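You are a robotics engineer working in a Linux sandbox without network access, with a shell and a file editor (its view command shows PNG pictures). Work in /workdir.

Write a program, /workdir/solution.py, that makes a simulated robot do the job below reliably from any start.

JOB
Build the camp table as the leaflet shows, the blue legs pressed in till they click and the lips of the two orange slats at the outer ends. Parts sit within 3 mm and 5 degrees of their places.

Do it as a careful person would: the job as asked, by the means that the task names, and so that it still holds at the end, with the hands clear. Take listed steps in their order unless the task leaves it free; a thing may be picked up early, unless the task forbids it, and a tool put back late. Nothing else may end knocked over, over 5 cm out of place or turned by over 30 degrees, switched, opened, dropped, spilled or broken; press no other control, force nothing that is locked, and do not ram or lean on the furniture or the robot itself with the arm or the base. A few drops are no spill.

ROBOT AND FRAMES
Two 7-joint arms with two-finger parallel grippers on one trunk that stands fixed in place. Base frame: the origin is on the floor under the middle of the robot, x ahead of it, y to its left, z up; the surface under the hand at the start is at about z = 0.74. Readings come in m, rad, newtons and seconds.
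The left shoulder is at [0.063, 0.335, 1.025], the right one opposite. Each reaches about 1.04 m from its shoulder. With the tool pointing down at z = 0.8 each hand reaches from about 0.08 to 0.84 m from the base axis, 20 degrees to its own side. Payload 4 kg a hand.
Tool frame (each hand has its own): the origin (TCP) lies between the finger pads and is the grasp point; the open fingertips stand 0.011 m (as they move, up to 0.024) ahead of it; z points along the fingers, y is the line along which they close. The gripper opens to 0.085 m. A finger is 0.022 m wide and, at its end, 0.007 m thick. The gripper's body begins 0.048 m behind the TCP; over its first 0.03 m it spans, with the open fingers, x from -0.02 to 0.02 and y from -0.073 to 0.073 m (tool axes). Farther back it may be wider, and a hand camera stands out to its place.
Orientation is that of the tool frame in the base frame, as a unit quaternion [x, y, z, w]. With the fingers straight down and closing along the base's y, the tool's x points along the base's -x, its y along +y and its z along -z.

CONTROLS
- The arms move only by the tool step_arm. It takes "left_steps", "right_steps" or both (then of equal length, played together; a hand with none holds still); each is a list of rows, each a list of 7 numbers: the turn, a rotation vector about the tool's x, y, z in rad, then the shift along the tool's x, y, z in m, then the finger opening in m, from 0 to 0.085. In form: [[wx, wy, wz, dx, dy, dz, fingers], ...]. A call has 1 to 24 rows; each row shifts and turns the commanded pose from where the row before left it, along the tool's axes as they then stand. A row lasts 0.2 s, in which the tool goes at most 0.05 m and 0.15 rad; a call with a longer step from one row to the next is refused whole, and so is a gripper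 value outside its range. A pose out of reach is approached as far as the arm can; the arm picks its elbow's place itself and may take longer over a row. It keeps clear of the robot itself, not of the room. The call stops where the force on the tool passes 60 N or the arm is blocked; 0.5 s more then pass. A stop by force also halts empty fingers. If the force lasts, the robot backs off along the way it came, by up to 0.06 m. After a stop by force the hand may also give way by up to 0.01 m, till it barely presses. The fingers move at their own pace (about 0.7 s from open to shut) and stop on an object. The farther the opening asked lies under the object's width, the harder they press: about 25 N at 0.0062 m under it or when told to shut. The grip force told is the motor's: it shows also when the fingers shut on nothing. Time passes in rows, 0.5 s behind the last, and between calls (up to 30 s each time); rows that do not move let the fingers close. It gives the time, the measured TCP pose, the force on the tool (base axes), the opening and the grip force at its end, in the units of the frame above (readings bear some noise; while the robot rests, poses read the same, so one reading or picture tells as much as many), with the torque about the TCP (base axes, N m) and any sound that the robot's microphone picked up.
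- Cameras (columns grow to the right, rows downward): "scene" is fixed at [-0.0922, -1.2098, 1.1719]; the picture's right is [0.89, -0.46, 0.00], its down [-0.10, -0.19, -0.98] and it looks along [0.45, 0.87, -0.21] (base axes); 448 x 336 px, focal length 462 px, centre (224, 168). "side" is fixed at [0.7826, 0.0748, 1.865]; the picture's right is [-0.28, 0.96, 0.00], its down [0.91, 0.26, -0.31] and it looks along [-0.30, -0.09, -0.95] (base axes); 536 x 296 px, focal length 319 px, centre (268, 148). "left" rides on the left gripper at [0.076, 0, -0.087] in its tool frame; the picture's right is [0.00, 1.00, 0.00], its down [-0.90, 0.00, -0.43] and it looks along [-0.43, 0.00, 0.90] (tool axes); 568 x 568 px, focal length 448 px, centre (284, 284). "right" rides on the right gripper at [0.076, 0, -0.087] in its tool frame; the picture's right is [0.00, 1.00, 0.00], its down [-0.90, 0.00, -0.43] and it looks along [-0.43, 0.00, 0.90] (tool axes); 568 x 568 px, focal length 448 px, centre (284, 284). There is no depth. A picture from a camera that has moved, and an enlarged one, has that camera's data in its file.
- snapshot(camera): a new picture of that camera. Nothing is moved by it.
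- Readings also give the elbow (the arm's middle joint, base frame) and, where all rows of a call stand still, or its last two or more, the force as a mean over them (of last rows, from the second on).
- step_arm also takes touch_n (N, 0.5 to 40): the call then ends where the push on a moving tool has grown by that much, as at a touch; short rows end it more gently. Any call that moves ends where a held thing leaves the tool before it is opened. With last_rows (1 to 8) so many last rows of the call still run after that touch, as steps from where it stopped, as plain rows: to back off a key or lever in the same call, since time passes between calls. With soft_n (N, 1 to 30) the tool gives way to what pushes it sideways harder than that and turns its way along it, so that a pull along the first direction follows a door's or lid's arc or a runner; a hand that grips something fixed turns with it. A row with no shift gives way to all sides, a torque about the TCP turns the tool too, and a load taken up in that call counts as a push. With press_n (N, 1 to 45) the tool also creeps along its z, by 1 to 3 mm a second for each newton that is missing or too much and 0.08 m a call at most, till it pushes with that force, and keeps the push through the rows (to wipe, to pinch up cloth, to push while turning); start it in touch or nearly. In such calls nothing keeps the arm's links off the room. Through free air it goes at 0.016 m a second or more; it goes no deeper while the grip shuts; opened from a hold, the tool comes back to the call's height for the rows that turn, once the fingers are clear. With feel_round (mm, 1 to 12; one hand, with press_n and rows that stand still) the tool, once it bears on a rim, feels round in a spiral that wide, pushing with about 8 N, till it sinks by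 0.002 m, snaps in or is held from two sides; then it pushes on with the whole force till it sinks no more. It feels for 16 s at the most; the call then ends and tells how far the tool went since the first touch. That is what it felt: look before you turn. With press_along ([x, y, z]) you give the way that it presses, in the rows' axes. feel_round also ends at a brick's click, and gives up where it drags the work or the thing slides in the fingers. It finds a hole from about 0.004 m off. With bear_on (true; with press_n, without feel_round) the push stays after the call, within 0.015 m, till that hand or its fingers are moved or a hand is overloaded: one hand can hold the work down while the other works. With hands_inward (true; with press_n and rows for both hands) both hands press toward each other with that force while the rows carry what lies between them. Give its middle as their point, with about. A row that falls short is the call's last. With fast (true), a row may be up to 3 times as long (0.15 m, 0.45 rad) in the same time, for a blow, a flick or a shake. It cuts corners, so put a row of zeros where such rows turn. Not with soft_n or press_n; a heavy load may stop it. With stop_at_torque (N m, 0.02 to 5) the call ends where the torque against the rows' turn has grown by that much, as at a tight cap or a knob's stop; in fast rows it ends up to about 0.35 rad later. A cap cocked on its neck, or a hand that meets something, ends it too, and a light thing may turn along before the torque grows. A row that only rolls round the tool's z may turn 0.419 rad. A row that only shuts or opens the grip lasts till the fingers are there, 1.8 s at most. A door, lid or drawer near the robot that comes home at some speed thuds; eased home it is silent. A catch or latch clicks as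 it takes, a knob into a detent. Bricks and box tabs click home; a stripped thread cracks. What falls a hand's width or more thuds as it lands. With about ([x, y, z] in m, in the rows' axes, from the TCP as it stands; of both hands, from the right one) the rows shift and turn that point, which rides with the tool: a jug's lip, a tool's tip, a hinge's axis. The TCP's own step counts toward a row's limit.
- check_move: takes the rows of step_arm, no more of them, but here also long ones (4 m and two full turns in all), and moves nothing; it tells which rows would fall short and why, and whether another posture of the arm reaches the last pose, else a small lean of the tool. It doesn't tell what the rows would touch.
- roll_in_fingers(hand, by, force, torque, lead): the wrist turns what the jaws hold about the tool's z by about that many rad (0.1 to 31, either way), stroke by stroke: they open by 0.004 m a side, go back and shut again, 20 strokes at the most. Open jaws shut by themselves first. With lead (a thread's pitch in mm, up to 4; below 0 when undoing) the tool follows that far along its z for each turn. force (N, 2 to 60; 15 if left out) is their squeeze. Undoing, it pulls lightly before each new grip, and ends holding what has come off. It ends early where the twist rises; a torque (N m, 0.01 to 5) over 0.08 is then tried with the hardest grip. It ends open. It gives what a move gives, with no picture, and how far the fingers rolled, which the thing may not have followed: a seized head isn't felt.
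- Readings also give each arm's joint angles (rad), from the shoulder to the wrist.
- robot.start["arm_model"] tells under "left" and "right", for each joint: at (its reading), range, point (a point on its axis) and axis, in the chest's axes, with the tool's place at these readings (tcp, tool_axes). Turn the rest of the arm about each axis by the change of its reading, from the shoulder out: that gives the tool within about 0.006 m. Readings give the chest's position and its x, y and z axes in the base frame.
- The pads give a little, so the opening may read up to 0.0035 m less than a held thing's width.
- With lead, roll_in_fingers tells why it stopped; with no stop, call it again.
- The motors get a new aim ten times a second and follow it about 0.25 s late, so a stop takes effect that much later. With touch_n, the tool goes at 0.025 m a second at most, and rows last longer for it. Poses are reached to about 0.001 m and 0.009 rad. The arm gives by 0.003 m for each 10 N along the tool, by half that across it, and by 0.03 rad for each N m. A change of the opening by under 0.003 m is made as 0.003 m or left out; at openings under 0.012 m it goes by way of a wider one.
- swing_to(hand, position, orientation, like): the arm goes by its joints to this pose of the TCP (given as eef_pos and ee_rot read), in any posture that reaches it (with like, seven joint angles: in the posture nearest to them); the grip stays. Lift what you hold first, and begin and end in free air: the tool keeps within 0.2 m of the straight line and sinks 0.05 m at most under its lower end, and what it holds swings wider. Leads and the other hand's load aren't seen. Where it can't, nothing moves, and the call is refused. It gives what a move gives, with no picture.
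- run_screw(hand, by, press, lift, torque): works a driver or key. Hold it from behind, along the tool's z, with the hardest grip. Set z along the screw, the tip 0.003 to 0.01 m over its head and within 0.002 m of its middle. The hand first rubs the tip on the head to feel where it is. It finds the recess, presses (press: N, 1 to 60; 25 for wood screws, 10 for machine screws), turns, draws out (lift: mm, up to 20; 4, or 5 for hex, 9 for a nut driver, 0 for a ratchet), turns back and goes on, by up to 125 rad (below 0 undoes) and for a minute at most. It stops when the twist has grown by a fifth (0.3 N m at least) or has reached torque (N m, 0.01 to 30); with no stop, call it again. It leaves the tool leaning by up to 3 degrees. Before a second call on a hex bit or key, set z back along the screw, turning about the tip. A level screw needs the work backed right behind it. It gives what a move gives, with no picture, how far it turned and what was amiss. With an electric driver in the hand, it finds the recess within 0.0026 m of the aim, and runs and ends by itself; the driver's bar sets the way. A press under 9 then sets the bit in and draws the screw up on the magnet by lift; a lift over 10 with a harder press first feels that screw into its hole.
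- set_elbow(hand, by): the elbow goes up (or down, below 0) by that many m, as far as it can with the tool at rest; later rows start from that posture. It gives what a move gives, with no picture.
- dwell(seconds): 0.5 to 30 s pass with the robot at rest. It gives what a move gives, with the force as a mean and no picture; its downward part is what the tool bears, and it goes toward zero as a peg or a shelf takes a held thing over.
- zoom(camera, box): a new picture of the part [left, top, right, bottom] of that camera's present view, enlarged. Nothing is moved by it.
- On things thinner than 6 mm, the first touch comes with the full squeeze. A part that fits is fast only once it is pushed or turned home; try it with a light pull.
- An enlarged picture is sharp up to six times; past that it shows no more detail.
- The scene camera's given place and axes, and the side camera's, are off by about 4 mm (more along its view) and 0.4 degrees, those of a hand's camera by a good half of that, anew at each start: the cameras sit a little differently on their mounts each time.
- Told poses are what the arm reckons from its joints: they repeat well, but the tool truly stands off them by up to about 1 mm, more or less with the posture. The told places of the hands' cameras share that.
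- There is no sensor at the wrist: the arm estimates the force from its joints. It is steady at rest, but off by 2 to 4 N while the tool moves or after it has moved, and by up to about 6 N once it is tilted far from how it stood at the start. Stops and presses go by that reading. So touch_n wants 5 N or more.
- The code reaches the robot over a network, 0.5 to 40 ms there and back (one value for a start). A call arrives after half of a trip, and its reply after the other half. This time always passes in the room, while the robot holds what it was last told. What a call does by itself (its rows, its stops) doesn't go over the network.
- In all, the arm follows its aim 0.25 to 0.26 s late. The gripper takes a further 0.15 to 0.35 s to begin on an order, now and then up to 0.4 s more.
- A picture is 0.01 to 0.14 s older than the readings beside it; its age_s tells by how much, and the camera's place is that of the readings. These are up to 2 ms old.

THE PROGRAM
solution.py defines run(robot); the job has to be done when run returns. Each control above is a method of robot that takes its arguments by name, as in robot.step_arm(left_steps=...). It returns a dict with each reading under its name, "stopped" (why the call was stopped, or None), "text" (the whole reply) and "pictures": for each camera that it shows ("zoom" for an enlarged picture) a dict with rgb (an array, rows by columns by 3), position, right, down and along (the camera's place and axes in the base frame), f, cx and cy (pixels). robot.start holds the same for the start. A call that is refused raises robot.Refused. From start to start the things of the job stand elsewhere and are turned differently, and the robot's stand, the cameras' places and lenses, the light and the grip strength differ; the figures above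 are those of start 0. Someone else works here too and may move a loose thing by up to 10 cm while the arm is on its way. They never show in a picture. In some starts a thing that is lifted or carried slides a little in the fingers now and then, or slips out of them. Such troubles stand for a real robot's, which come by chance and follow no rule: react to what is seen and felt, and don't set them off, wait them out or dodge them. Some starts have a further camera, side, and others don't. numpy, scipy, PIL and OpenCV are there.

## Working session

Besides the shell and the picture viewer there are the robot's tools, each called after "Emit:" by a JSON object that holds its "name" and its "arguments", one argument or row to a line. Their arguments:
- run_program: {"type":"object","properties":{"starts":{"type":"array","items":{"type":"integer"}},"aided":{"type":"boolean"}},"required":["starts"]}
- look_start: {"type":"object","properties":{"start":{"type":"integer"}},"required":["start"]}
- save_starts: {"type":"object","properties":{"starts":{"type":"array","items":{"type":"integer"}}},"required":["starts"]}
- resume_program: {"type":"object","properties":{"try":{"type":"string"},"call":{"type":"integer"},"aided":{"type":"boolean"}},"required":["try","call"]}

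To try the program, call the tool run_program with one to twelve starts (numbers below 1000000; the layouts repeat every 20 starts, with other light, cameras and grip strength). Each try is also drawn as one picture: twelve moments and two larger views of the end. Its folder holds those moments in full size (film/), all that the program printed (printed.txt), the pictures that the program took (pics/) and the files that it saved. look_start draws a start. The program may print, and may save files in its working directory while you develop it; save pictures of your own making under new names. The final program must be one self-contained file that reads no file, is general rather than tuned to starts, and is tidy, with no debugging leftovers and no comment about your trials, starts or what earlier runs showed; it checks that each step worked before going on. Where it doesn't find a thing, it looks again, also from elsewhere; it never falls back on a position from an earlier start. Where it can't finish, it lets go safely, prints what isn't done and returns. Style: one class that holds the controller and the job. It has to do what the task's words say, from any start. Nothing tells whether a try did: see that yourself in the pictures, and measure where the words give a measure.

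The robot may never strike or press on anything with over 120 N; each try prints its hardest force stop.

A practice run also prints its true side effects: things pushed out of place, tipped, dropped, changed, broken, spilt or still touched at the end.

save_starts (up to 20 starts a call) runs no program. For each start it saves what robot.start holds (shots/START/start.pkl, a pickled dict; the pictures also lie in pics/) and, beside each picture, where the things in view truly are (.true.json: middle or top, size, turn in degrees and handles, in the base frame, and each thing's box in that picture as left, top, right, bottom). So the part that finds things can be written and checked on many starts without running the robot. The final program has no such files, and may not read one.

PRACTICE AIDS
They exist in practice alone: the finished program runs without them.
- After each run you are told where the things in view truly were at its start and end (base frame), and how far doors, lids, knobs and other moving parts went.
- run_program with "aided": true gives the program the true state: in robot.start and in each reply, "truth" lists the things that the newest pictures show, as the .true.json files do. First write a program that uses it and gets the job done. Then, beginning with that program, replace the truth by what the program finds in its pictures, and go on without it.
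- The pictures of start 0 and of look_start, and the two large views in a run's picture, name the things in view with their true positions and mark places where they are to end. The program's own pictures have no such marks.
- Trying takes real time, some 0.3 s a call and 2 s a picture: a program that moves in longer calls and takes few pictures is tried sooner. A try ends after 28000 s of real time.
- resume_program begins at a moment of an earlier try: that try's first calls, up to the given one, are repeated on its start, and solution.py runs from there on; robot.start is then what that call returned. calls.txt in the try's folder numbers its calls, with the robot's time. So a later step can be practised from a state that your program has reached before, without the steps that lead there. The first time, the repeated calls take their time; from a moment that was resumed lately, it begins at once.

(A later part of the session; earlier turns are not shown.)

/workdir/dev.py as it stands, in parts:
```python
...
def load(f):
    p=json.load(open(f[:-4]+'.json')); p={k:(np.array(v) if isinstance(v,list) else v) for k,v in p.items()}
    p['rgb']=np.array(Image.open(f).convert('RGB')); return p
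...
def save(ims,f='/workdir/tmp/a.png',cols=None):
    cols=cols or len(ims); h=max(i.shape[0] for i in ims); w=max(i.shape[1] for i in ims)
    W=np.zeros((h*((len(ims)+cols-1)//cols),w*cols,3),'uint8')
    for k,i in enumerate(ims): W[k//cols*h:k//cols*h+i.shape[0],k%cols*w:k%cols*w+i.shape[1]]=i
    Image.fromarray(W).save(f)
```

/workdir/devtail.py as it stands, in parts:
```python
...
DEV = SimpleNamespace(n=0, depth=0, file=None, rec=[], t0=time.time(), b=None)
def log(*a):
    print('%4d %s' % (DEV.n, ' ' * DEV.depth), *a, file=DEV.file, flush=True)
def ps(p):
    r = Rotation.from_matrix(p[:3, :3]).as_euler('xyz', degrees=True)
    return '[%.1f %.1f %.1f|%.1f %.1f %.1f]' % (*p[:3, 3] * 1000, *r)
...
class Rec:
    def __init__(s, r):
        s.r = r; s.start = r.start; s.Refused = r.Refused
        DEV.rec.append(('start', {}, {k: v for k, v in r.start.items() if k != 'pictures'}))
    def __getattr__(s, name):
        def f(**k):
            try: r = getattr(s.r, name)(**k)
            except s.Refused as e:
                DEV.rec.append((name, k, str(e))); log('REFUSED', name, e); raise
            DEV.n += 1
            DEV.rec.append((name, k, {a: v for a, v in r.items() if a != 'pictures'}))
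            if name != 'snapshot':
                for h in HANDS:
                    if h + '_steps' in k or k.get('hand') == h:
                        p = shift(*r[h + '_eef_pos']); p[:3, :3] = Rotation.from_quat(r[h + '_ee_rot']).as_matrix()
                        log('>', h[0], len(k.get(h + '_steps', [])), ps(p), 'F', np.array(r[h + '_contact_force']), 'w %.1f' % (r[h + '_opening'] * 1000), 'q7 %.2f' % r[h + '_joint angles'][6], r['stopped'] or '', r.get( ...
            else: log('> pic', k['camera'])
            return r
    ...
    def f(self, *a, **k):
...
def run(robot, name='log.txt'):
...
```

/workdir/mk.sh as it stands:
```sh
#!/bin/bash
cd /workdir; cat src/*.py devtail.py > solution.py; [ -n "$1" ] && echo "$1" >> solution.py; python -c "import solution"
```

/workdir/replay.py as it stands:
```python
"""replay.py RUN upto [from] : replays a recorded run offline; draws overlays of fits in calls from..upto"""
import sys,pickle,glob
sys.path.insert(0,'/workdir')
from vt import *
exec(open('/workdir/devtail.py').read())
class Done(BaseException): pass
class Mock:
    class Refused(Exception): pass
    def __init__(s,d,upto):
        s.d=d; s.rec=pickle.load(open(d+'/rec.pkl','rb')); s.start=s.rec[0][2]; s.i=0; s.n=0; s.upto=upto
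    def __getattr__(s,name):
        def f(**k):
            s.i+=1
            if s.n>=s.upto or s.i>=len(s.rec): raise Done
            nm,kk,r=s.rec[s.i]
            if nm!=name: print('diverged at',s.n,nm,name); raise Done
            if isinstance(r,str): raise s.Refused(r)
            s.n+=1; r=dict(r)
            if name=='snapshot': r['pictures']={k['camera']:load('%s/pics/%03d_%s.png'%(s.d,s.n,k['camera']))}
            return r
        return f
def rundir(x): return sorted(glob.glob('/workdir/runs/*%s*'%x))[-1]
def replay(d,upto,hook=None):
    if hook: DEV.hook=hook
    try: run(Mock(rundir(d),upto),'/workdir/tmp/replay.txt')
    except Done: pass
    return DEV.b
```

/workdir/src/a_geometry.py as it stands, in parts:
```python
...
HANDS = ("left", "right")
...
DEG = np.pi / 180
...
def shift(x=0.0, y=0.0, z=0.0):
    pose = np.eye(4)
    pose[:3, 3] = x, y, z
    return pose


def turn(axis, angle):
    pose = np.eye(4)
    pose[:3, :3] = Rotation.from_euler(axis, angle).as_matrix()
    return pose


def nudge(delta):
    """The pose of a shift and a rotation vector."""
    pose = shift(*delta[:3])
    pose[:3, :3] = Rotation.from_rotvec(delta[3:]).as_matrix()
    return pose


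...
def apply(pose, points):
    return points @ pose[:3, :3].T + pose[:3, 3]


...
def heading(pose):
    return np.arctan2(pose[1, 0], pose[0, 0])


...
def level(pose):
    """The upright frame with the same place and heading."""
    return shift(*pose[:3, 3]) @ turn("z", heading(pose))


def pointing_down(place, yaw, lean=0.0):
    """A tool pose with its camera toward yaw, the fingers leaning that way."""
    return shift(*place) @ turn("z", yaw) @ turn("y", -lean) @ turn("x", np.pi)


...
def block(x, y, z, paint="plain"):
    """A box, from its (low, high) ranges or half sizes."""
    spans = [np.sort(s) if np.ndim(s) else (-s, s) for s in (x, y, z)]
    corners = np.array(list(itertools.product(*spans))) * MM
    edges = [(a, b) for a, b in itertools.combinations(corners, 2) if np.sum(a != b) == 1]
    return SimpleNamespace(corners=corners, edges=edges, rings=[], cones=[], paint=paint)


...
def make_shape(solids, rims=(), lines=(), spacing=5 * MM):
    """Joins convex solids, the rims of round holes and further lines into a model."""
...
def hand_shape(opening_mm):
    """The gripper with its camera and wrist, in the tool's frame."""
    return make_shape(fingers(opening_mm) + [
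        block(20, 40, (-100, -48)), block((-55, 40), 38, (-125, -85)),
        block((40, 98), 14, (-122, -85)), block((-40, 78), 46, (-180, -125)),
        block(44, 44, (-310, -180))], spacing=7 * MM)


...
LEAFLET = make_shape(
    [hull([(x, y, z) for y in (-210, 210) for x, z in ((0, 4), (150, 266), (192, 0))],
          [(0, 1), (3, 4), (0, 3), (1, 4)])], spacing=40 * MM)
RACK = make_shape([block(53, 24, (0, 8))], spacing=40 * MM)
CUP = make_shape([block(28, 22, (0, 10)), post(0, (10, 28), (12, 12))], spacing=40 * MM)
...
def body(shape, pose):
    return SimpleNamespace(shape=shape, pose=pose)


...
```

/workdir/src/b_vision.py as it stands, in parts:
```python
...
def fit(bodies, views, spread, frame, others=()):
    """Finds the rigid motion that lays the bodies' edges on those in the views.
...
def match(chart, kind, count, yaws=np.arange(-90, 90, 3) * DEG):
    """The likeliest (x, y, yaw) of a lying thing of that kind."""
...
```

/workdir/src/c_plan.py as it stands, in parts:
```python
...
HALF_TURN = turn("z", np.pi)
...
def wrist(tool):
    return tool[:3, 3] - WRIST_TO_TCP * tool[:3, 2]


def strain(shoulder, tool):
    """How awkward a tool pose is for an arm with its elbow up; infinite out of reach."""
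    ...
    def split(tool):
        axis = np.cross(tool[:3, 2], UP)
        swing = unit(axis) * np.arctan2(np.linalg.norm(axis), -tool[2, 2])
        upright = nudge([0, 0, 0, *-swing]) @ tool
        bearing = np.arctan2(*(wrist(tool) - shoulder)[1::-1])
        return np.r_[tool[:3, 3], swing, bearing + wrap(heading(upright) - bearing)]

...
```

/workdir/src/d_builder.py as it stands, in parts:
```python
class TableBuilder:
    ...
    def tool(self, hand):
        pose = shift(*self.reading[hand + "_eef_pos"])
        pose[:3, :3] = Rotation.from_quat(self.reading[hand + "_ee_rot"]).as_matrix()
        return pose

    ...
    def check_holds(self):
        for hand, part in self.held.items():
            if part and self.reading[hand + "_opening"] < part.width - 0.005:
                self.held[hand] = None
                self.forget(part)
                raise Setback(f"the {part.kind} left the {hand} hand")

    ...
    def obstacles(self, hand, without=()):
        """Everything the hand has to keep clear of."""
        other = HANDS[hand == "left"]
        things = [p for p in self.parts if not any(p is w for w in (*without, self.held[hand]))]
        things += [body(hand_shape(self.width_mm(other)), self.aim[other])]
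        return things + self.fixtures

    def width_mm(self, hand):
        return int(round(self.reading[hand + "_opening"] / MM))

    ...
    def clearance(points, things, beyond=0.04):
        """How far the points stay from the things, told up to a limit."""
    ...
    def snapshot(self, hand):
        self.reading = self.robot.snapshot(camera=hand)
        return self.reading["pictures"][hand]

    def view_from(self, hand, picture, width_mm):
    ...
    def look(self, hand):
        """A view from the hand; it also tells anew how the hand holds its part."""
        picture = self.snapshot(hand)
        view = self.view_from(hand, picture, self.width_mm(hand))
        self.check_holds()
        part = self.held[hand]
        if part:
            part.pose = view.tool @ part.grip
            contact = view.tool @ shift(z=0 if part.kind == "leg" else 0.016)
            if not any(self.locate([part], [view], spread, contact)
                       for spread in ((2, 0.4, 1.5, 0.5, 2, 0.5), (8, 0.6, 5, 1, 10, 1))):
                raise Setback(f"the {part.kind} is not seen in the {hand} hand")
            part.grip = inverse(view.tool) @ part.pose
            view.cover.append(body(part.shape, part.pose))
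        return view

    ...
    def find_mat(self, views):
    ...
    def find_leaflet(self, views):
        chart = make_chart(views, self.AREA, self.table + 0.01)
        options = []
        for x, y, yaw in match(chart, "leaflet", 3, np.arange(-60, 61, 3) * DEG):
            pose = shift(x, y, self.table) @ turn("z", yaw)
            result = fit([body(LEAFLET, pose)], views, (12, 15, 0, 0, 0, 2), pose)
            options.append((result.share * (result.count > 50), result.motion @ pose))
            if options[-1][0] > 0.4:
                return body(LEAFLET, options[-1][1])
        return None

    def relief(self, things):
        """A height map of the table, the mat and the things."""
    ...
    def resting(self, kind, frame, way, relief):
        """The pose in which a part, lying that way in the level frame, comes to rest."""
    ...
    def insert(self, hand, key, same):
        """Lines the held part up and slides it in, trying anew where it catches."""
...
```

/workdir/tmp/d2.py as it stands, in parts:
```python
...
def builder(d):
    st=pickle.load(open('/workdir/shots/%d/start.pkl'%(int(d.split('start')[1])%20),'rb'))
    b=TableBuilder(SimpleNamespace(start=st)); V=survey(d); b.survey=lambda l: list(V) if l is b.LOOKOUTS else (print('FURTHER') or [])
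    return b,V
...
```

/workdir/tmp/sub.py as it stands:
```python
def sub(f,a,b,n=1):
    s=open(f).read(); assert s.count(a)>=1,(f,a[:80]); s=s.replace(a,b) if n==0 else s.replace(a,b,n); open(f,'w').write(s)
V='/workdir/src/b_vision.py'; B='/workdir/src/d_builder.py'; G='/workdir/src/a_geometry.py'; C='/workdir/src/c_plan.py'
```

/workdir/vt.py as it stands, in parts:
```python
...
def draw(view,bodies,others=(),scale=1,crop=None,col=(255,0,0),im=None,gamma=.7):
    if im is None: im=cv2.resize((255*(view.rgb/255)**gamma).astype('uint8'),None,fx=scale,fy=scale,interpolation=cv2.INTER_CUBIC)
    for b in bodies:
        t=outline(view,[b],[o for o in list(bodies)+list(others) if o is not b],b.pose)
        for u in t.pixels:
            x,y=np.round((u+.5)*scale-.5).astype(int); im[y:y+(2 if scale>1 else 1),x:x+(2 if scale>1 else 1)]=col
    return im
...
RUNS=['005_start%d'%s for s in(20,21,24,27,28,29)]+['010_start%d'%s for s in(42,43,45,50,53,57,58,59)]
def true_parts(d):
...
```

```bash
cd /workdir; python - <<'E'
exec(open('/workdir/tmp/sub.py').read())
sub(B,'''        self.reading = self.robot.snapshot(camera=hand)
        return self.reading["pictures"][hand]
''','''        return self.robot.snapshot(camera=hand)["pictures"][hand]
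''')
sub(B,'''self.width_mm(hand))
        self.check_holds()
''','''self.width_mm(hand))
''')
E
cat > dry.py <<'E'
"""dry.py layouts: kinematic dry run without vision, to check the planning"""
import sys,pickle
sys.path.insert(0,'/workdir')
from vt import *
exec(open('/workdir/devtail.py').read())
LEAF=pickle.load(open('/workdir/tmp/leaf.pkl','rb'))
class Dry:
    class Refused(Exception): pass
    def __init__(s,L):
        s.start=pickle.load(open('/workdir/shots/%d/start.pkl'%L,'rb')); s.r={k:v for k,v in s.start.items() if k!='pictures'}; s.width=dict.fromkeys(HANDS,0.); s.P={}; s.bad=[]
        for h in HANDS: s.put(h,pointing_down((.4,.3 if h=='left' else -.3,1.1),0))
    def put(s,h,p):
        s.P[h]=p; s.r[h+'_eef_pos']=p[:3,3].tolist(); s.r[h+'_ee_rot']=Rotation.from_matrix(p[:3,:3]).as_quat().tolist()
    def swing_to(s,hand,position,orientation,like):
        p=shift(*position); p[:3,:3]=Rotation.from_quat(orientation).as_matrix(); s.put(hand,p); return dict(s.r,stopped=None)
    def step_arm(s,**k):
        b=DEV.b
        for h in HANDS:
            rows=k.get(h+'_steps',[]); assert len(rows)<=24
            for r in rows:
                assert np.linalg.norm(r[:3])<=.15 and np.linalg.norm(r[3:6])<=.05,r
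                p=s.P[h]@nudge([*r[3:6],*r[:3]]); s.put(h,p); s.r[h+'_opening']=max(r[6],s.width[h] if r[6]==0 else 0)
                if strain(b.shoulder[h],p)==np.inf: s.bad.append(DEV.n+1); log('INF',h,ps(p),'span %.3f'%np.linalg.norm(wrist(p)-b.shoulder[h]))
                c=b.clearance(apply(p,hand_shape(round(s.r[h+'_opening']*1000)).skin),[t for t in b.obstacles(h) if t is not s.target])
                if c<-0.0005: s.bad.append(-DEV.n-1); log('HIT',h,ps(p),c)
            s.r['clock']+=.2*len(rows)+.5*bool(rows)
        return dict(s.r,stopped=None,heard='snap')
def dry(L):
    R=Dry(L); R.target=None; T=TableBuilder
    def explore(b):
        b.table=.74; b.parts=true_parts('start%d'%L); m,b.fixtures=LEAF[L]; b.fixtures=[body(LEAFLET,b.fixtures)]
        b.mat=body(make_shape([block(166,440,(-15,0))],spacing=1),m); rel=b.relief([])
        for p in b.parts:
            if p.kind=='orange' and p.pose[1,1]>0: p.pose=p.pose@HALF_TURN
            if p.kind in('skid','rail') and p.tilt>0: p.pose=b.resting(p.kind,level(p.pose),turn('x',np.pi/2*(p.tilt>45)),rel)
            if p.kind in('leg','bamboo','orange'): b.fixtures.append(body(CUP if p.kind=='leg' else RACK,shift(*p.pose[:2,3],.755)@turn('z',heading(m))))
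    def look(b,h):
        p=b.held[h]
        if p: p.pose=b.tool(h)@p.grip
        return SimpleNamespace(tool=b.tool(h))
    T.explore=explore; T.look=look; T.review=lambda b:None
    T.measure=lambda b,things,*a,**k: SimpleNamespace(poses=[t.pose for t in things],good=True,evidence=1,count=500,share=.6)
    if not hasattr(T,'_take'): T._take=T.take; T._letgo=T.let_go; T._press=T.press_on
    def take(b,h,p,w): R.width[h]=w.width; R.target=p; return T._take(b,h,p,w)
    def let_go(b,h,*a): R.width[h]=0; return T._letgo(b,h,*a)
    T.take=take; T.let_go=let_go; T.MOST_SETBACKS=1
    DEV.n=0; DEV.depth=0; DEV.t0=t=time.time(); print(L,end=' '); run(R,'/workdir/tmp/dry%d.txt'%L); print('   calls',DEV.n,'clock %.0f'%R.r['clock'],'t %.0f'%(time.time()-t),'bad',sorted(set(R.bad)))
for L in sys.argv[1:] or range(20): dry(int(L))
E
cat > tmp/leaf.py <<'E'
import sys; sys.path.insert(0,'/workdir'); sys.path.insert(0,'/workdir/tmp')
from d2 import *
out={}
for d in RUNS:
    b,V=builder(d); b.table=.74; b.find_mat(V); l=b.find_leaflet(V); L=int(d.split('start')[1])%20
    print(L,b.mat.pose[:3,3],l and (l.pose[:3,3],np.degrees(heading(l.pose)).round(1)))
    out[L]=(b.mat.pose,l.pose if l else shift(b.mat.pose[0,3]+.3,b.mat.pose[1,3],.74))
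for L in range(20):
    if L not in out:
        P=true_parts('start%d'%L); o=[p for p in P if p.kind=='orange']; c=(o[0].pose+o[1].pose)[:3,3]/2; yaw=heading(o[0].pose)
        m=shift(*c[:2],.755)@turn('z',yaw)@shift(.045,.068-.005); out[L]=(m,m@shift(.27,0,-.015)); print(L,m[:3,3])
pickle.dump(out,open('tmp/leaf.pkl','wb'))
E
python tmp/leaf.py; python dry.py 0
```

```text
0 [ 0.457 -0.009  0.755] (array([ 0.651, -0.01 ,  0.74 ]), np.float64(-0.1))
1 [0.605 0.005 0.755] (array([ 0.762, -0.056,  0.74 ]), np.float64(-0.4))
4 [ 0.566 -0.072  0.755] (array([ 0.8  , -0.071,  0.74 ]), np.float64(-8.8))
7 [0.445 0.019 0.755] (array([0.652, 0.02 , 0.74 ]), np.float64(1.7))
8 [ 0.405 -0.058  0.755] (array([ 0.617, -0.138,  0.74 ]), np.float64(7.3))
9 [0.403 0.046 0.755] (array([0.65 , 0.068, 0.74 ]), np.float64(-3.0))
2 [0.491 0.011 0.755] (array([ 0.723, -0.127,  0.74 ]), np.float64(1.1))
3 [0.602 0.105 0.755] (array([0.84 , 0.123, 0.74 ]), np.float64(12.7))
5 [0.505 0.091 0.755] (array([0.731, 0.071, 0.74 ]), np.float64(-0.5))
10 [ 0.594 -0.026  0.755] (array([ 0.833, -0.01 ,  0.74 ]), np.float64(12.5))
13 [0.559 0.09  0.755] (array([0.769, 0.084, 0.74 ]), np.float64(-0.5))
17 [0.508 0.04  0.755] (array([0.706, 0.017, 0.74 ]), np.float64(0.1))
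18 [ 0.554 -0.049  0.755] (array([ 0.758, -0.1  ,  0.74 ]), np.float64(4.3))
19 [0.397 0.081 0.755] (array([0.642, 0.127, 0.74 ]), np.float64(-0.7))
6 [0.603 0.105 0.755]
11 [0.623 0.06  0.755]
12 [ 0.512 -0.052  0.755]
14 [0.413 0.045 0.755]
15 [0.497 0.011 0.755]
16 [0.574 0.091 0.755]
0 the table is built
   calls 455 clock 480 t 62 bad [-451, -450, -449, -448, -447, -446, -445, -414, -413, -412, -411, -410, -409, -408, -375, -374, -373, -372, -371, -370, -369, -337, -336, -335, -334, -333, -332, -331, -300, -299, -298, -297, -296, -295, -294, -263, -262, -261, -260, -259, -258, -257]
```

```bash
cd /workdir; python - <<'E'
exec(open('/workdir/tmp/sub.py').read())
sub(B,'''        for x, y, yaw in match(chart, "leaflet", 3, np.arange(-60, 61, 3) * DEG):
            pose = shift(x, y, self.table) @ turn("z", yaw)
            result = fit([body(LEAFLET, pose)], views, (12, 15, 0, 0, 0, 2), pose)
            options.append((result.share * (result.count > 50), result.motion @ pose))
            if options[-1][0] > 0.4:
                return body(LEAFLET, options[-1][1])
        return None
''','''        for x, y, yaw in match(chart, "leaflet", 5, np.arange(-60, 61, 3) * DEG):
            pose = shift(x, y, self.table) @ turn("z", yaw)
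            result = fit([body(LEAFLET, pose)], views, (12, 15, 0, 0, 0, 2), pose)
            if result.share > 0.35 and result.count > 50:
                options.append((result.count * (result.share - 0.25), result.motion @ pose))
        return body(LEAFLET, max(options, key=lambda option: option[0])[1]) if options else None
''')
sub('/workdir/dry.py','T.take=take;','T.bear_down=lambda *a:True; T.take=take;')
E
python tmp/leaf.py | head -14; ./mk.sh 'TableBuilder.MOST_SETBACKS = 1'; (python dry.py > tmp/dry.out 2>&1 &)
```

```text
0 [ 0.457 -0.009  0.755] (array([ 0.651, -0.01 ,  0.74 ]), np.float64(-0.1))
1 [0.605 0.005 0.755] (array([0.814, 0.03 , 0.74 ]), np.float64(5.3))
4 [ 0.566 -0.072  0.755] (array([ 0.8  , -0.071,  0.74 ]), np.float64(-8.8))
7 [0.445 0.019 0.755] (array([0.652, 0.02 , 0.74 ]), np.float64(1.7))
8 [ 0.405 -0.058  0.755] (array([ 0.617, -0.138,  0.74 ]), np.float64(7.3))
9 [0.403 0.046 0.755] (array([0.65 , 0.068, 0.74 ]), np.float64(-3.0))
2 [0.491 0.011 0.755] (array([ 0.723, -0.127,  0.74 ]), np.float64(1.1))
3 [0.602 0.105 0.755] (array([0.84 , 0.123, 0.74 ]), np.float64(12.7))
5 [0.505 0.091 0.755] (array([0.731, 0.071, 0.74 ]), np.float64(-0.5))
10 [ 0.594 -0.026  0.755] (array([ 0.833, -0.01 ,  0.74 ]), np.float64(12.5))
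13 [0.559 0.09  0.755] (array([0.769, 0.084, 0.74 ]), np.float64(-0.5))
17 [0.508 0.04  0.755] (array([0.706, 0.017, 0.74 ]), np.float64(0.1))
18 [ 0.554 -0.049  0.755] (array([ 0.758, -0.1  ,  0.74 ]), np.float64(4.3))
19 [0.397 0.081 0.755] (array([0.642, 0.127, 0.74 ]), np.float64(-0.7))
```

Emit:
{"name": "run_program", "arguments": {
  "starts": [60]
}}

```text
start 60: the program ran to its end; ended at 164 s after 83 calls; force stops 0; side effects: table skid is still touched; picture: runs/012_start60/film.png
truly, at the start (base frame, m): table spine middle [0.408, 0.043, 0.767], turned -36.0 degrees; black table skid middle [0.699, 0.263, 0.76], turned -78.0 degrees; pegged table rail middle [0.561, -0.023, 0.77], turned -94.0 degrees; black table skid middle [0.641, -0.294, 0.764], turned 48.0 degrees; pegged table rail middle [0.618, -0.018, 0.77], turned -88.0 degrees; bamboo slat middle [0.418, 0.395, 0.769], turned -90.0 degrees; bamboo slat middle [0.418, 0.327, 0.769], turned -90.0 degrees; bamboo slat middle [0.418, 0.259, 0.769], turned -90.0 degrees; bamboo slat middle [0.418, -0.191, 0.769], turned -90.0 degrees; bamboo slat middle [0.418, -0.259, 0.769], turned -90.0 degrees; orange edge slat middle [0.418, 0.191, 0.773], turned -90.0 degrees; orange edge slat middle [0.418, -0.327, 0.773], turned -90.0 degrees; blue table leg middle [0.333, -0.4, 0.813], turned -90.0 degrees; blue table leg middle [0.388, -0.4, 0.813], turned -90.0 degrees; blue table leg middle [0.443, -0.4, 0.813], turned -90.0 degrees; blue table leg middle [0.498, -0.4, 0.813], turned -90.0 degrees
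truly, at the end (base frame, m): table spine middle [0.42, 0.001, 0.767], turned -89.0 degrees; black table skid middle [0.699, 0.263, 0.76], turned -78.0 degrees; pegged table rail middle [0.561, -0.023, 0.77], turned -94.0 degrees; black table skid middle [0.328, -0.511, 1.004], turned 73.0 degrees; pegged table rail middle [0.618, -0.018, 0.77], turned -88.0 degrees; bamboo slat middle [0.418, 0.395, 0.769], turned -90.0 degrees; bamboo slat middle [0.418, 0.327, 0.769], turned -90.0 degrees; bamboo slat middle [0.418, 0.259, 0.769], turned -90.0 degrees; bamboo slat middle [0.418, -0.191, 0.769], turned -90.0 degrees; bamboo slat middle [0.418, -0.259, 0.769], turned -90.0 degrees; orange edge slat middle [0.418, 0.191, 0.773], turned -90.0 degrees; orange edge slat middle [0.418, -0.327, 0.773], turned -90.0 degrees; blue table leg middle [0.333, -0.4, 0.813], turned -90.0 degrees; blue table leg middle [0.388, -0.4, 0.813], turned -90.0 degrees; blue table leg middle [0.443, -0.4, 0.813], turned -90.0 degrees; blue table leg middle [0.498, -0.4, 0.813], turned -90.0 degrees
setback: the right hand did not get through
not done: [('skid', 1), ('skid', -1), ('leg', (1, 1)), ('leg', (1, -1)), ('leg', (-1, 1)), ('leg', (-1, -1)), ('rail', -1), ('rail', 1), ('bamboo', 0), ('bamboo', 1), ('bamboo', 2), ('bamboo', -1), ('bamboo', -2), ('orange', 3), ('orange', -3)]
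```

```bash
cd /workdir; ls runs/012_start60; sed -n '/explore/,$p' runs/012_start60/log.txt | grep -v '> pic' | awk '/fit/{if(!f)next} /    mat/{f=1} {print}' | cut -c1-190 | tail -n +12
```

```text
calls.txt
film
film.png
log.txt
pics
printed.txt
rec.pkl
solution.py
  22   > l 6 [360.7 519.2 1020.0|180.0 -0.1 17.4] F [-0.2 -0.8 -1.6] w 85.3 q7 0.09  
  23   > r 11 [499.1 -121.5 1100.1|180.0 -25.0 0.1] F [-0.3 -1.7 -1.5] w 85.3 q7 -0.84  
  25   > r 9 [740.1 -360.3 1101.1|180.0 -25.0 0.1] F [-1.  -1.  -1.5] w 85.3 q7 -0.15  
  27   > r 7 [499.7 -360.8 1100.5|179.9 -25.2 0.0] F [-0.1 -1.4 -0.2] w 85.3 q7 0.11  
  29   > r 7 [499.6 -600.6 1100.1|-179.9 -25.1 -0.0] F [-0.2  0.5 -0.1] w 85.3 q7 0.68  
  31   > r 6 [360.6 -521.0 1019.6|179.9 0.1 -17.1] F [-0.4 -0.3 -0.5] w 85.3 q7 0.18  
  32   > l 11 [499.6 120.8 1100.2|-179.8 -25.0 0.1] F [-1.2 -2.  -0.4] w 85.3 q7 -0.97  
  34   > l 7 [740.5 120.6 1099.6|-179.9 -24.6 0.1] F [-1.6 -0.5 -0.5] w 85.3 q7 -0.62  
  36   > l 8 [720.3 399.3 1100.1|180.0 -25.0 0.1] F [-1.1 -0.9 -2.5] w 85.3 q7 -0.25  
  38   > l 10 [361.1 480.5 1100.4|179.8 -25.0 0.2] F [-0.1 -0.9 -1.5] w 85.3 q7 0.00  
  39      orange[416.7 191.2 770.9|0.4 -0.1 -180.0] 
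  39      orange[417.9 -326.1 769.7|0.3 -0.1 179.9] 
  39      bamboo[417.8 -258.1 769.8|0.3 0.3 0.1] 
  39      bamboo[416.7 259.1 770.9|-0.1 0.2 0.1] 
  39      bamboo[417.6 -189.9 769.9|0.3 0.4 -0.0] 
  39      bamboo[416.5 326.8 769.7|-0.2 -0.3 0.1] 
  39      bamboo[416.4 395.0 769.6|-0.1 -0.4 -0.0] 
  39      leg[497.5 -399.3 765.1|-0.1 0.2 -0.0] 
  39      leg[442.4 -399.2 765.7|-0.1 0.3 -0.0] 
  39      leg[388.3 -398.8 765.2|0.1 -0.3 -0.0] 
  39      rail[617.1 -17.0 764.6|0.0 0.2 -87.7] 
  39      rail[560.1 -22.1 764.6|0.1 -0.3 86.4] 
  39      spine[406.9 43.9 769.2|0.3 0.1 -35.7] 
  39      skid[697.9 263.9 759.8|0.9 5.6 12.1] 
  39      skid[640.9 -293.6 763.3|-6.3 8.6 -43.0] 
  39      leg[332.9 -398.8 765.6|0.2 0.0 0.0] 
  39      mat [455.3 -7.6 755.8|0.0 -0.0 0.1] ['[651.2 -9.5 740.0|-0.0 -0.0 0.0]']
  39  fill (spine,0) t=59 clock=95
  39   take left spine[406.9 43.9 769.2|0.3 0.1 -35.7] way[0.0 0.0 13.6|180.0 0.0 0.0]64 
  40    > l 13 [407.4 43.4 892.3|-179.6 0.2 -35.6] F [-2.3 -1.  -0.6] w 64.5 q7 0.36  
  41    fit spine v1 [407.5 43.1 766.9|0.1 -0.2 -35.6] d [ 0.5 -0.8 -2.3] 0.4 n419 s0.67 p0.99 
  42    > l 2 [408.0 44.2 820.2|-179.9 -0.2 -35.7] F [-1.5 -0.5 -0.7] w 64.5 q7 0.45  
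  43    fit spine v1 [407.2 43.2 767.0|0.2 -0.1 -35.5] d [-0.3  0.1  0.1] 0.2 n401 s0.65 p0.96 
  43    fit spine v2 [407.4 43.1 767.2|0.1 -0.3 -35.6] d [ 0.2 -0.1  0.2] 0.2 n821 s0.64 p0.98 
  44    > l 1 [407.8 43.8 813.0|-179.9 -0.1 -35.7] F [ 0.6 -0.3 -1.2] w 64.5 q7 0.46  
  45    > l 4 [408.6 44.1 780.9|-179.9 -0.1 -35.7] F [ 0.1 -1.2 -1.9] w 64.5 q7 0.51  
  46    > l 1 [408.1 44.0 781.2|-179.9 -0.2 -35.7] F [-0.8 -1.6 -1.9] w 44.0 q7 0.50  
  46   take = True
  47   > l 3 [407.8 43.8 811.0|-179.9 -0.1 -35.7] F [-1.9 -0.5 -2.4] w 44.0 q7 0.46  
  47   set_down left [420.0 1.5 767.8|0.0 0.0 -89.9] 
  48    > l 8 [420.7 2.2 811.5|-179.9 0.1 -89.9] F [-0.8 -0.1 -2.6] w 44.0 q7 1.23  
  49    fit spine v1 [420.3 3.7 796.9|-0.0 -2.0 -90.0] d [ 0.1  1.3 -1.3] 2.0 n317 s0.61 p0.95 
  50    > l 1 [420.2 -0.4 798.2|-179.8 2.2 -89.7] F [-0.8 -0.8 -0.6] w 44.0 q7 1.20  
  51    > l 2 [420.0 0.3 782.6|-179.8 2.2 -89.7] F [ 0.3 -1.8 -1.6] w 44.0 q7 1.21  
  51    let_go left 
  52     > l 1 [420.0 0.2 782.7|-179.8 2.2 -89.7] F [ 0.1 -1.7 -0.7] w 54.0 q7 1.21  
  53     > l 2 [419.5 -1.3 822.7|-179.8 2.2 -89.7] F [-0.8 -0.7 -1.3] w 54.0 q7 1.19  
  53   confirm left spine[420.0 1.5 767.8|0.0 0.0 -89.9] (spine,0) 
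  54    > l 1 [420.2 -2.6 853.5|-179.8 2.2 -89.7] F [-0.1 -1.3 -1.7] w 60.0 q7 1.15  
  56    > l 3 [419.9 -5.1 932.3|-179.8 2.2 -89.7] F [-1.  -0.8 -0.9] w 60.0 q7 1.10  
  57    fit spine v2 [419.6 1.1 767.1|0.0 -0.3 -89.5] d [-0.4 -0.4 -0.8] 0.5 n873 s0.66 p0.99 
  57  fill (skid,1) t=71 clock=120
  58   > l 15 [360.4 520.3 1019.7|180.0 0.0 16.9] F [-0.7  0.1 -0.7] w 60.0 q7 0.70  
  58   take right skid[640.9 -293.6 763.3|-6.3 8.6 -43.0] way[32.0 0.0 16.1|180.0 0.0 0.0]38 
  59    > r 11 [686.8 -319.4 883.3|173.8 8.8 -43.1] F [-0.4  0.4 -0.8] w 38.0 q7 -0.83  
  60    fit skid v1 [641.4 -293.1 764.0|-8.0 8.3 -43.3] d [0.5 0.5 0.8] 1.8 n477 s0.60 p1.00 
  61    > r 2 [675.7 -313.8 813.6|171.9 8.2 -43.3] F [ 0.2  0.  -0.6] w 38.0 q7 -0.88  
  62    fit skid v1 [641.7 -293.3 764.5|-7.2 8.3 -43.1] d [ 0.3 -0.2  0.5] 0.8 n462 s0.58 p0.98 
  62    fit skid v2 [641.8 -293.2 764.6|-7.5 8.2 -43.2] d [0.1 0.1 0. ] 0.3 n1004 s0.59 p0.99 
  62    fit skid v2 [641.8 -293.2 764.6|-7.7 8.2 -43.3] d [-0.  0.  0.] 0.1 n1010 s0.59 p0.99 
  62    fit skid v2 [638.7 -290.7 761.6|85.0 10.1 -42.8] d [-3.1  2.5 -3. ] 3.2 n850 s0.29 p0.82 
  62    fit skid v2 [641.6 -293.2 764.3|172.2 8.3 -43.3] d [-0.2  0.1 -0.2] 0.3 n963 s0.55 p0.99 
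  62    fit skid v2 [635.8 -289.5 756.1|-98.5 10.1 -43.5] d [-6.1  3.8 -8.4] 2.1 n965 s0.44 p0.82 
  63    > r 1 [673.8 -314.8 805.9|172.3 8.1 -43.2] F [-0.1  1.6 -0.5] w 38.0 q7 -0.88  
  64    > r 4 [668.6 -315.5 776.2|172.4 8.0 -43.2] F [-0.3  2.1  0. ] w 38.0 q7 -0.89  
  65    > r 1 [668.7 -315.6 776.1|172.4 8.0 -43.2] F [-0.2  1.7 -0.3] w 18.0 q7 -0.89  
  65   take = True
  66   > r 3 [668.4 -316.2 806.5|172.4 8.3 -43.2] F [ 0.3  1.9 -1.2] w 18.0 q7 -0.88  
  66   insert right (skid,1) [0.0 0.0 0.0|0.0 0.0 0.0] 
  66    line_up right (skid,1) [0.0 0.0 0.0|0.0 0.0 0.0] [-0.3 28.   0. ] 
  67     > r 15 [450.3 133.5 858.9|-179.9 -0.2 0.3] F [ 0.4  0.1 -2.2] w 18.0 q7 -1.10  
  68     fit skid v1 [417.5 133.3 843.0|0.3 -0.1 0.4] d [-1.  -0.1 -0. ] 0.2 n270 s0.50 p0.95 
  68     fit spine v1 [419.1 -0.4 766.1|0.0 0.0 90.4] d [-0.5 -1.5 -1.7] 0.1 n325 s0.67 p0.73 
  68     fit spine v1 [419.0 -0.5 766.0|0.0 0.0 90.4] d [-0.1 -0.1 -0.1] 0.0 n325 s0.67 p0.73 
  69     > r 3 [450.7 132.4 802.8|179.9 0.0 0.5] F [-0.3  0.4 -1.3] w 18.0 q7 -1.11  
  70     > r 3 [451.2 132.6 783.9|179.9 0.0 0.5] F [0.6 1.1 2. ] w 18.0 q7 -1.11  
  71     fit skid v1 [417.9 132.2 767.9|0.3 0.3 0.4] d [-0.4 -0.1 -0.3] 0.3 n271 s0.48 p0.92 
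  71     fit spine v2 [418.8 -0.6 765.8|0.0 0.0 90.4] d [-0.2 -0.2 -0.3] 0.0 n344 s0.64 p0.69 
  71     fit spine v2 [418.8 -0.6 765.7|0.0 0.0 90.4] d [-0. -0. -0.] 0.0 n344 s0.64 p0.69 
  72     > r 1 [451.2 132.9 783.8|179.5 0.0 0.5] F [0.8 0.8 4.6] w 18.0 q7 -1.11  
  73     fit skid v1 [417.9 132.4 767.8|-0.0 0.4 0.4] d [-0.1  0.  -0.1] 0.1 n271 s0.48 p0.93 
  73     fit spine v2 [418.8 -0.7 765.7|0.0 0.0 90.4] d [-0.1 -0.  -0.1] 0.0 n344 s0.64 p0.68 
  73     fit spine v2 [418.7 -0.7 765.7|0.0 0.0 90.4] d [-0. -0. -0.] 0.0 n345 s0.64 p0.68 
  74     > r 1 [451.2 132.9 783.8|179.5 0.0 0.5] F [-0.3 -0.5  8.3] w 18.0 q7 -1.11  
  75     fit skid v1 [417.9 132.5 767.8|0.0 0.3 0.4] d [0. 0. 0.] 0.1 n270 s0.49 p0.93 
  75     fit spine v2 [418.7 -0.7 765.7|0.0 0.0 90.4] d [ 0.  0. -0.] 0.0 n344 s0.64 p0.68 
  75     fit spine v2 [418.7 -0.7 765.7|0.0 0.0 90.4] d [-0. -0. -0.] 0.0 n345 s0.64 p0.68 
  76     > r 1 [451.1 132.9 783.8|179.9 -0.3 0.6] F [ 0.3 -0.9 11.2] w 18.0 q7 -1.12  
  77     fit skid v1 [418.1 132.6 767.8|0.2 0.3 0.5] d [0.1 0.  0.3] 0.3 n271 s0.48 p0.92 
  77     fit spine v2 [418.7 -0.7 765.6|0.0 0.0 90.4] d [-0. -0. -0.] 0.0 n343 s0.65 p0.69 
  77     fit spine v2 [418.7 -0.7 765.6|0.0 0.0 90.4] d [ 0. -0. -0.] 0.0 n344 s0.65 p0.69 
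  78     > r 1 [451.1 132.9 783.8|179.8 -0.5 0.5] F [-0.1 -0.9 13.5] w 18.0 q7 -1.12  
  78    feed right [    9.2 -1000.     -0. ] 0.013 0.016 
  79     > r 5 [450.5 123.8 784.0|-179.9 -0.8 0.3] F [ 1.6  4.8 11.8] w 18.0 q7 -1.13  
  80     > r 10 [450.2 122.7 784.0|180.0 -0.8 0.3] F [ 0.3  1.5 13.3] w 18.0 q7 -1.12  
  81     > r 10 [450.6 122.2 784.0|180.0 -0.9 0.5] F [ 1.5  2.5 12.5] w 18.0 q7 -1.13  
  81    feed = False
  82    > r 3 [452.5 131.9 783.9|179.8 -1.0 0.3] F [ 1.4 -4.7 13.9] w 18.0 q7 -1.13  
  82    SETBACK the right hand did not get through
  83  > r 21 [359.2 -520.6 1020.6|180.0 0.2 -17.1] F [ 0.6  1.5 -1.6] w 18.0 q7 0.24  
  83  END t=98
```

```bash
cd /workdir; cat > ov.py <<'E'
"""ov.py RUN call call ...: overlays of the last fits made at these calls"""
import sys
from replay import *
calls=[int(a) for a in sys.argv[2:]]; S={}
def hook(b,things,views,r):
    if DEV.n in calls:
        S.setdefault(DEV.n,(views[-1],{}))[1].update({id(t):(body(t.shape,p),r.good) for t,p in zip(things,r.poses)})
b=replay(sys.argv[1],max(calls),hook); ims=[]
for n,(v,D) in S.items():
    im=None; bs=[x for x,_ in D.values()]; cover=v.cover; v.cover=cover[:1]
    for x,g in D.values(): im=draw(v,[x],[o for o in bs if o is not x],scale=1.35,im=im,col=(255,0,0) if g else (255,0,255))
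    cv2.putText(im,str(n),(5,20),0,.7,(255,255,0),2); ims.append(im)
save(ims,cols=2)
E
python ov.py 012 49 68 71 62
```

```text
ol", line 983, in snapshot
  File "<string>", line 28, in f
  File "/workdir/replay.py", line 19, in f
    if name=='snapshot': r['pictures']={k['camera']:load('%s/pics/%03d_%s.png'%(s.d,s.n,k['camera']))}
                                                    ~~~~^^^^^^^^^^^^^^^^^^^^^^^^^^^^^^^^^^^^^^^^^^^^^
  File "/workdir/dev.py", line 5, in load
    p=json.load(open(f[:-4]+'.json')); p={k:(np.array(v) if isinstance(v,list) else v) for k,v in p.items()}
                ~~~~^^^^^^^^^^^^^^^^
FileNotFoundError: [Errno 2] No such file or directory: '/workdir/runs/012_start60/pics/004_right.json'
Traceback (most recent call last):
  File "/workdir/ov.py", line 13, in <module>
    save(ims,cols=2)
    ~~~~^^^^^^^^^^^^
  File "/workdir/dev.py", line 21, in save
    cols=cols or len(ims); h=max(i.shape[0] for i in ims); w=max(i.shape[1] for i in ims)
                             ~~~^^^^^^^^^^^^^^^^^^^^^^^^^
ValueError: max() iterable argument is empty
```

```bash
cd /workdir; ls runs/012_start60/pics | head -20; ls runs/012_start60/pics | wc -l; head -8 runs/012_start60/calls.txt; cat tmp/dry.out | cut -c1-250
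```

```text
000_left.json
000_left.png
000_right.json
000_right.png
000_scene.json
000_scene.png
000_side.json
000_side.png
006_right.json
006_right.png
008_right.json
008_right.png
011_right.json
011_right.png
013_right.json
013_right.png
015_left.json
015_left.png
019_left.json
019_left.png
66
1 8.0 s swing_to
2 15.4 s swing_to
3 16.8 s step_arm
4 16.9 s snapshot
5 18.8 s step_arm
6 18.9 s snapshot
7 20.9 s step_arm
8 20.9 s snapshot
```

```bash
cd /workdir; grep snapshot runs/012_start60/calls.txt | awk '{printf "%s ",$1}'; echo; ls runs/012_start60/pics | grep png | tr '\n' ' '; echo; pgrep -af dry.py; ls -la tmp/dry*.txt | head -30; du -sh runs/012_start60; df -h /workdir | tail -1
```

```text
4 6 8 10 12 15 17 19 21 24 26 28 30 33 35 37 39 41 43 49 55 57 60 62 68 71 73 75 77 
000_left.png 000_right.png 000_scene.png 000_side.png 006_right.png 008_right.png 011_right.png 013_right.png 015_left.png 019_left.png 022_left.png 024_left.png 026_left.png 030_right.png 033_right.png 035_right.png 037_right.png 041_left.png 044_left.png 046_left.png 049_left.png 052_left.png 054_left.png 061_left.png 068_left.png 070_left.png 074_right.png 076_right.png 084_right.png 087_right.png 089_right.png 091_right.png 093_right.png 
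-rw-r--r-- 1 agent agent 33681 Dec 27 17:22 tmp/dry0.txt
-rw-r--r-- 1 agent agent 31511 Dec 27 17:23 tmp/dry1.txt
-rw-r--r-- 1 agent agent  3815 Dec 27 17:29 tmp/dry10.txt
-rw-r--r-- 1 agent agent 31346 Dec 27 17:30 tmp/dry11.txt
-rw-r--r-- 1 agent agent 31467 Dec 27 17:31 tmp/dry12.txt
-rw-r--r-- 1 agent agent 31150 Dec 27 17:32 tmp/dry13.txt
-rw-r--r-- 1 agent agent 33383 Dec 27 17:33 tmp/dry14.txt
-rw-r--r-- 1 agent agent 31080 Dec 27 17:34 tmp/dry15.txt
-rw-r--r-- 1 agent agent 31163 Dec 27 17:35 tmp/dry16.txt
-rw-r--r-- 1 agent agent 30918 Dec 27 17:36 tmp/dry17.txt
-rw-r--r-- 1 agent agent  3808 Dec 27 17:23 tmp/dry2.txt
-rw-r--r-- 1 agent agent 15378 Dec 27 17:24 tmp/dry3.txt
-rw-r--r-- 1 agent agent 31632 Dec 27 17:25 tmp/dry4.txt
-rw-r--r-- 1 agent agent 30998 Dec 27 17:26 tmp/dry5.txt
-rw-r--r-- 1 agent agent 31719 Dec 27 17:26 tmp/dry6.txt
-rw-r--r-- 1 agent agent 33542 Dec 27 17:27 tmp/dry7.txt
-rw-r--r-- 1 agent agent 13672 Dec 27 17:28 tmp/dry8.txt
-rw-r--r-- 1 agent agent 31137 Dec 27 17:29 tmp/dry9.txt
17M	runs/012_start60
/dev/vda        252G  1.8G   80G   3% /
```

```bash
cd /workdir; python - <<'E'
exec(open('/workdir/tmp/sub.py').read())
sub('/workdir/replay.py',"load('%s/pics/%03d_%s.png'%(s.d,s.n,k['camera']))","load(s.files.pop(0))")
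sub('/workdir/replay.py',"s.upto=upto\n","s.upto=upto\n        s.files=sorted([f for f in glob.glob(d+'/pics/*.png') if '/000_' not in f],key=lambda f:int(f.split('/')[-1].split('_')[0]))\n")
E
python ov.py 012 49 68 71 62 && echo ok
```

```text
ok
```

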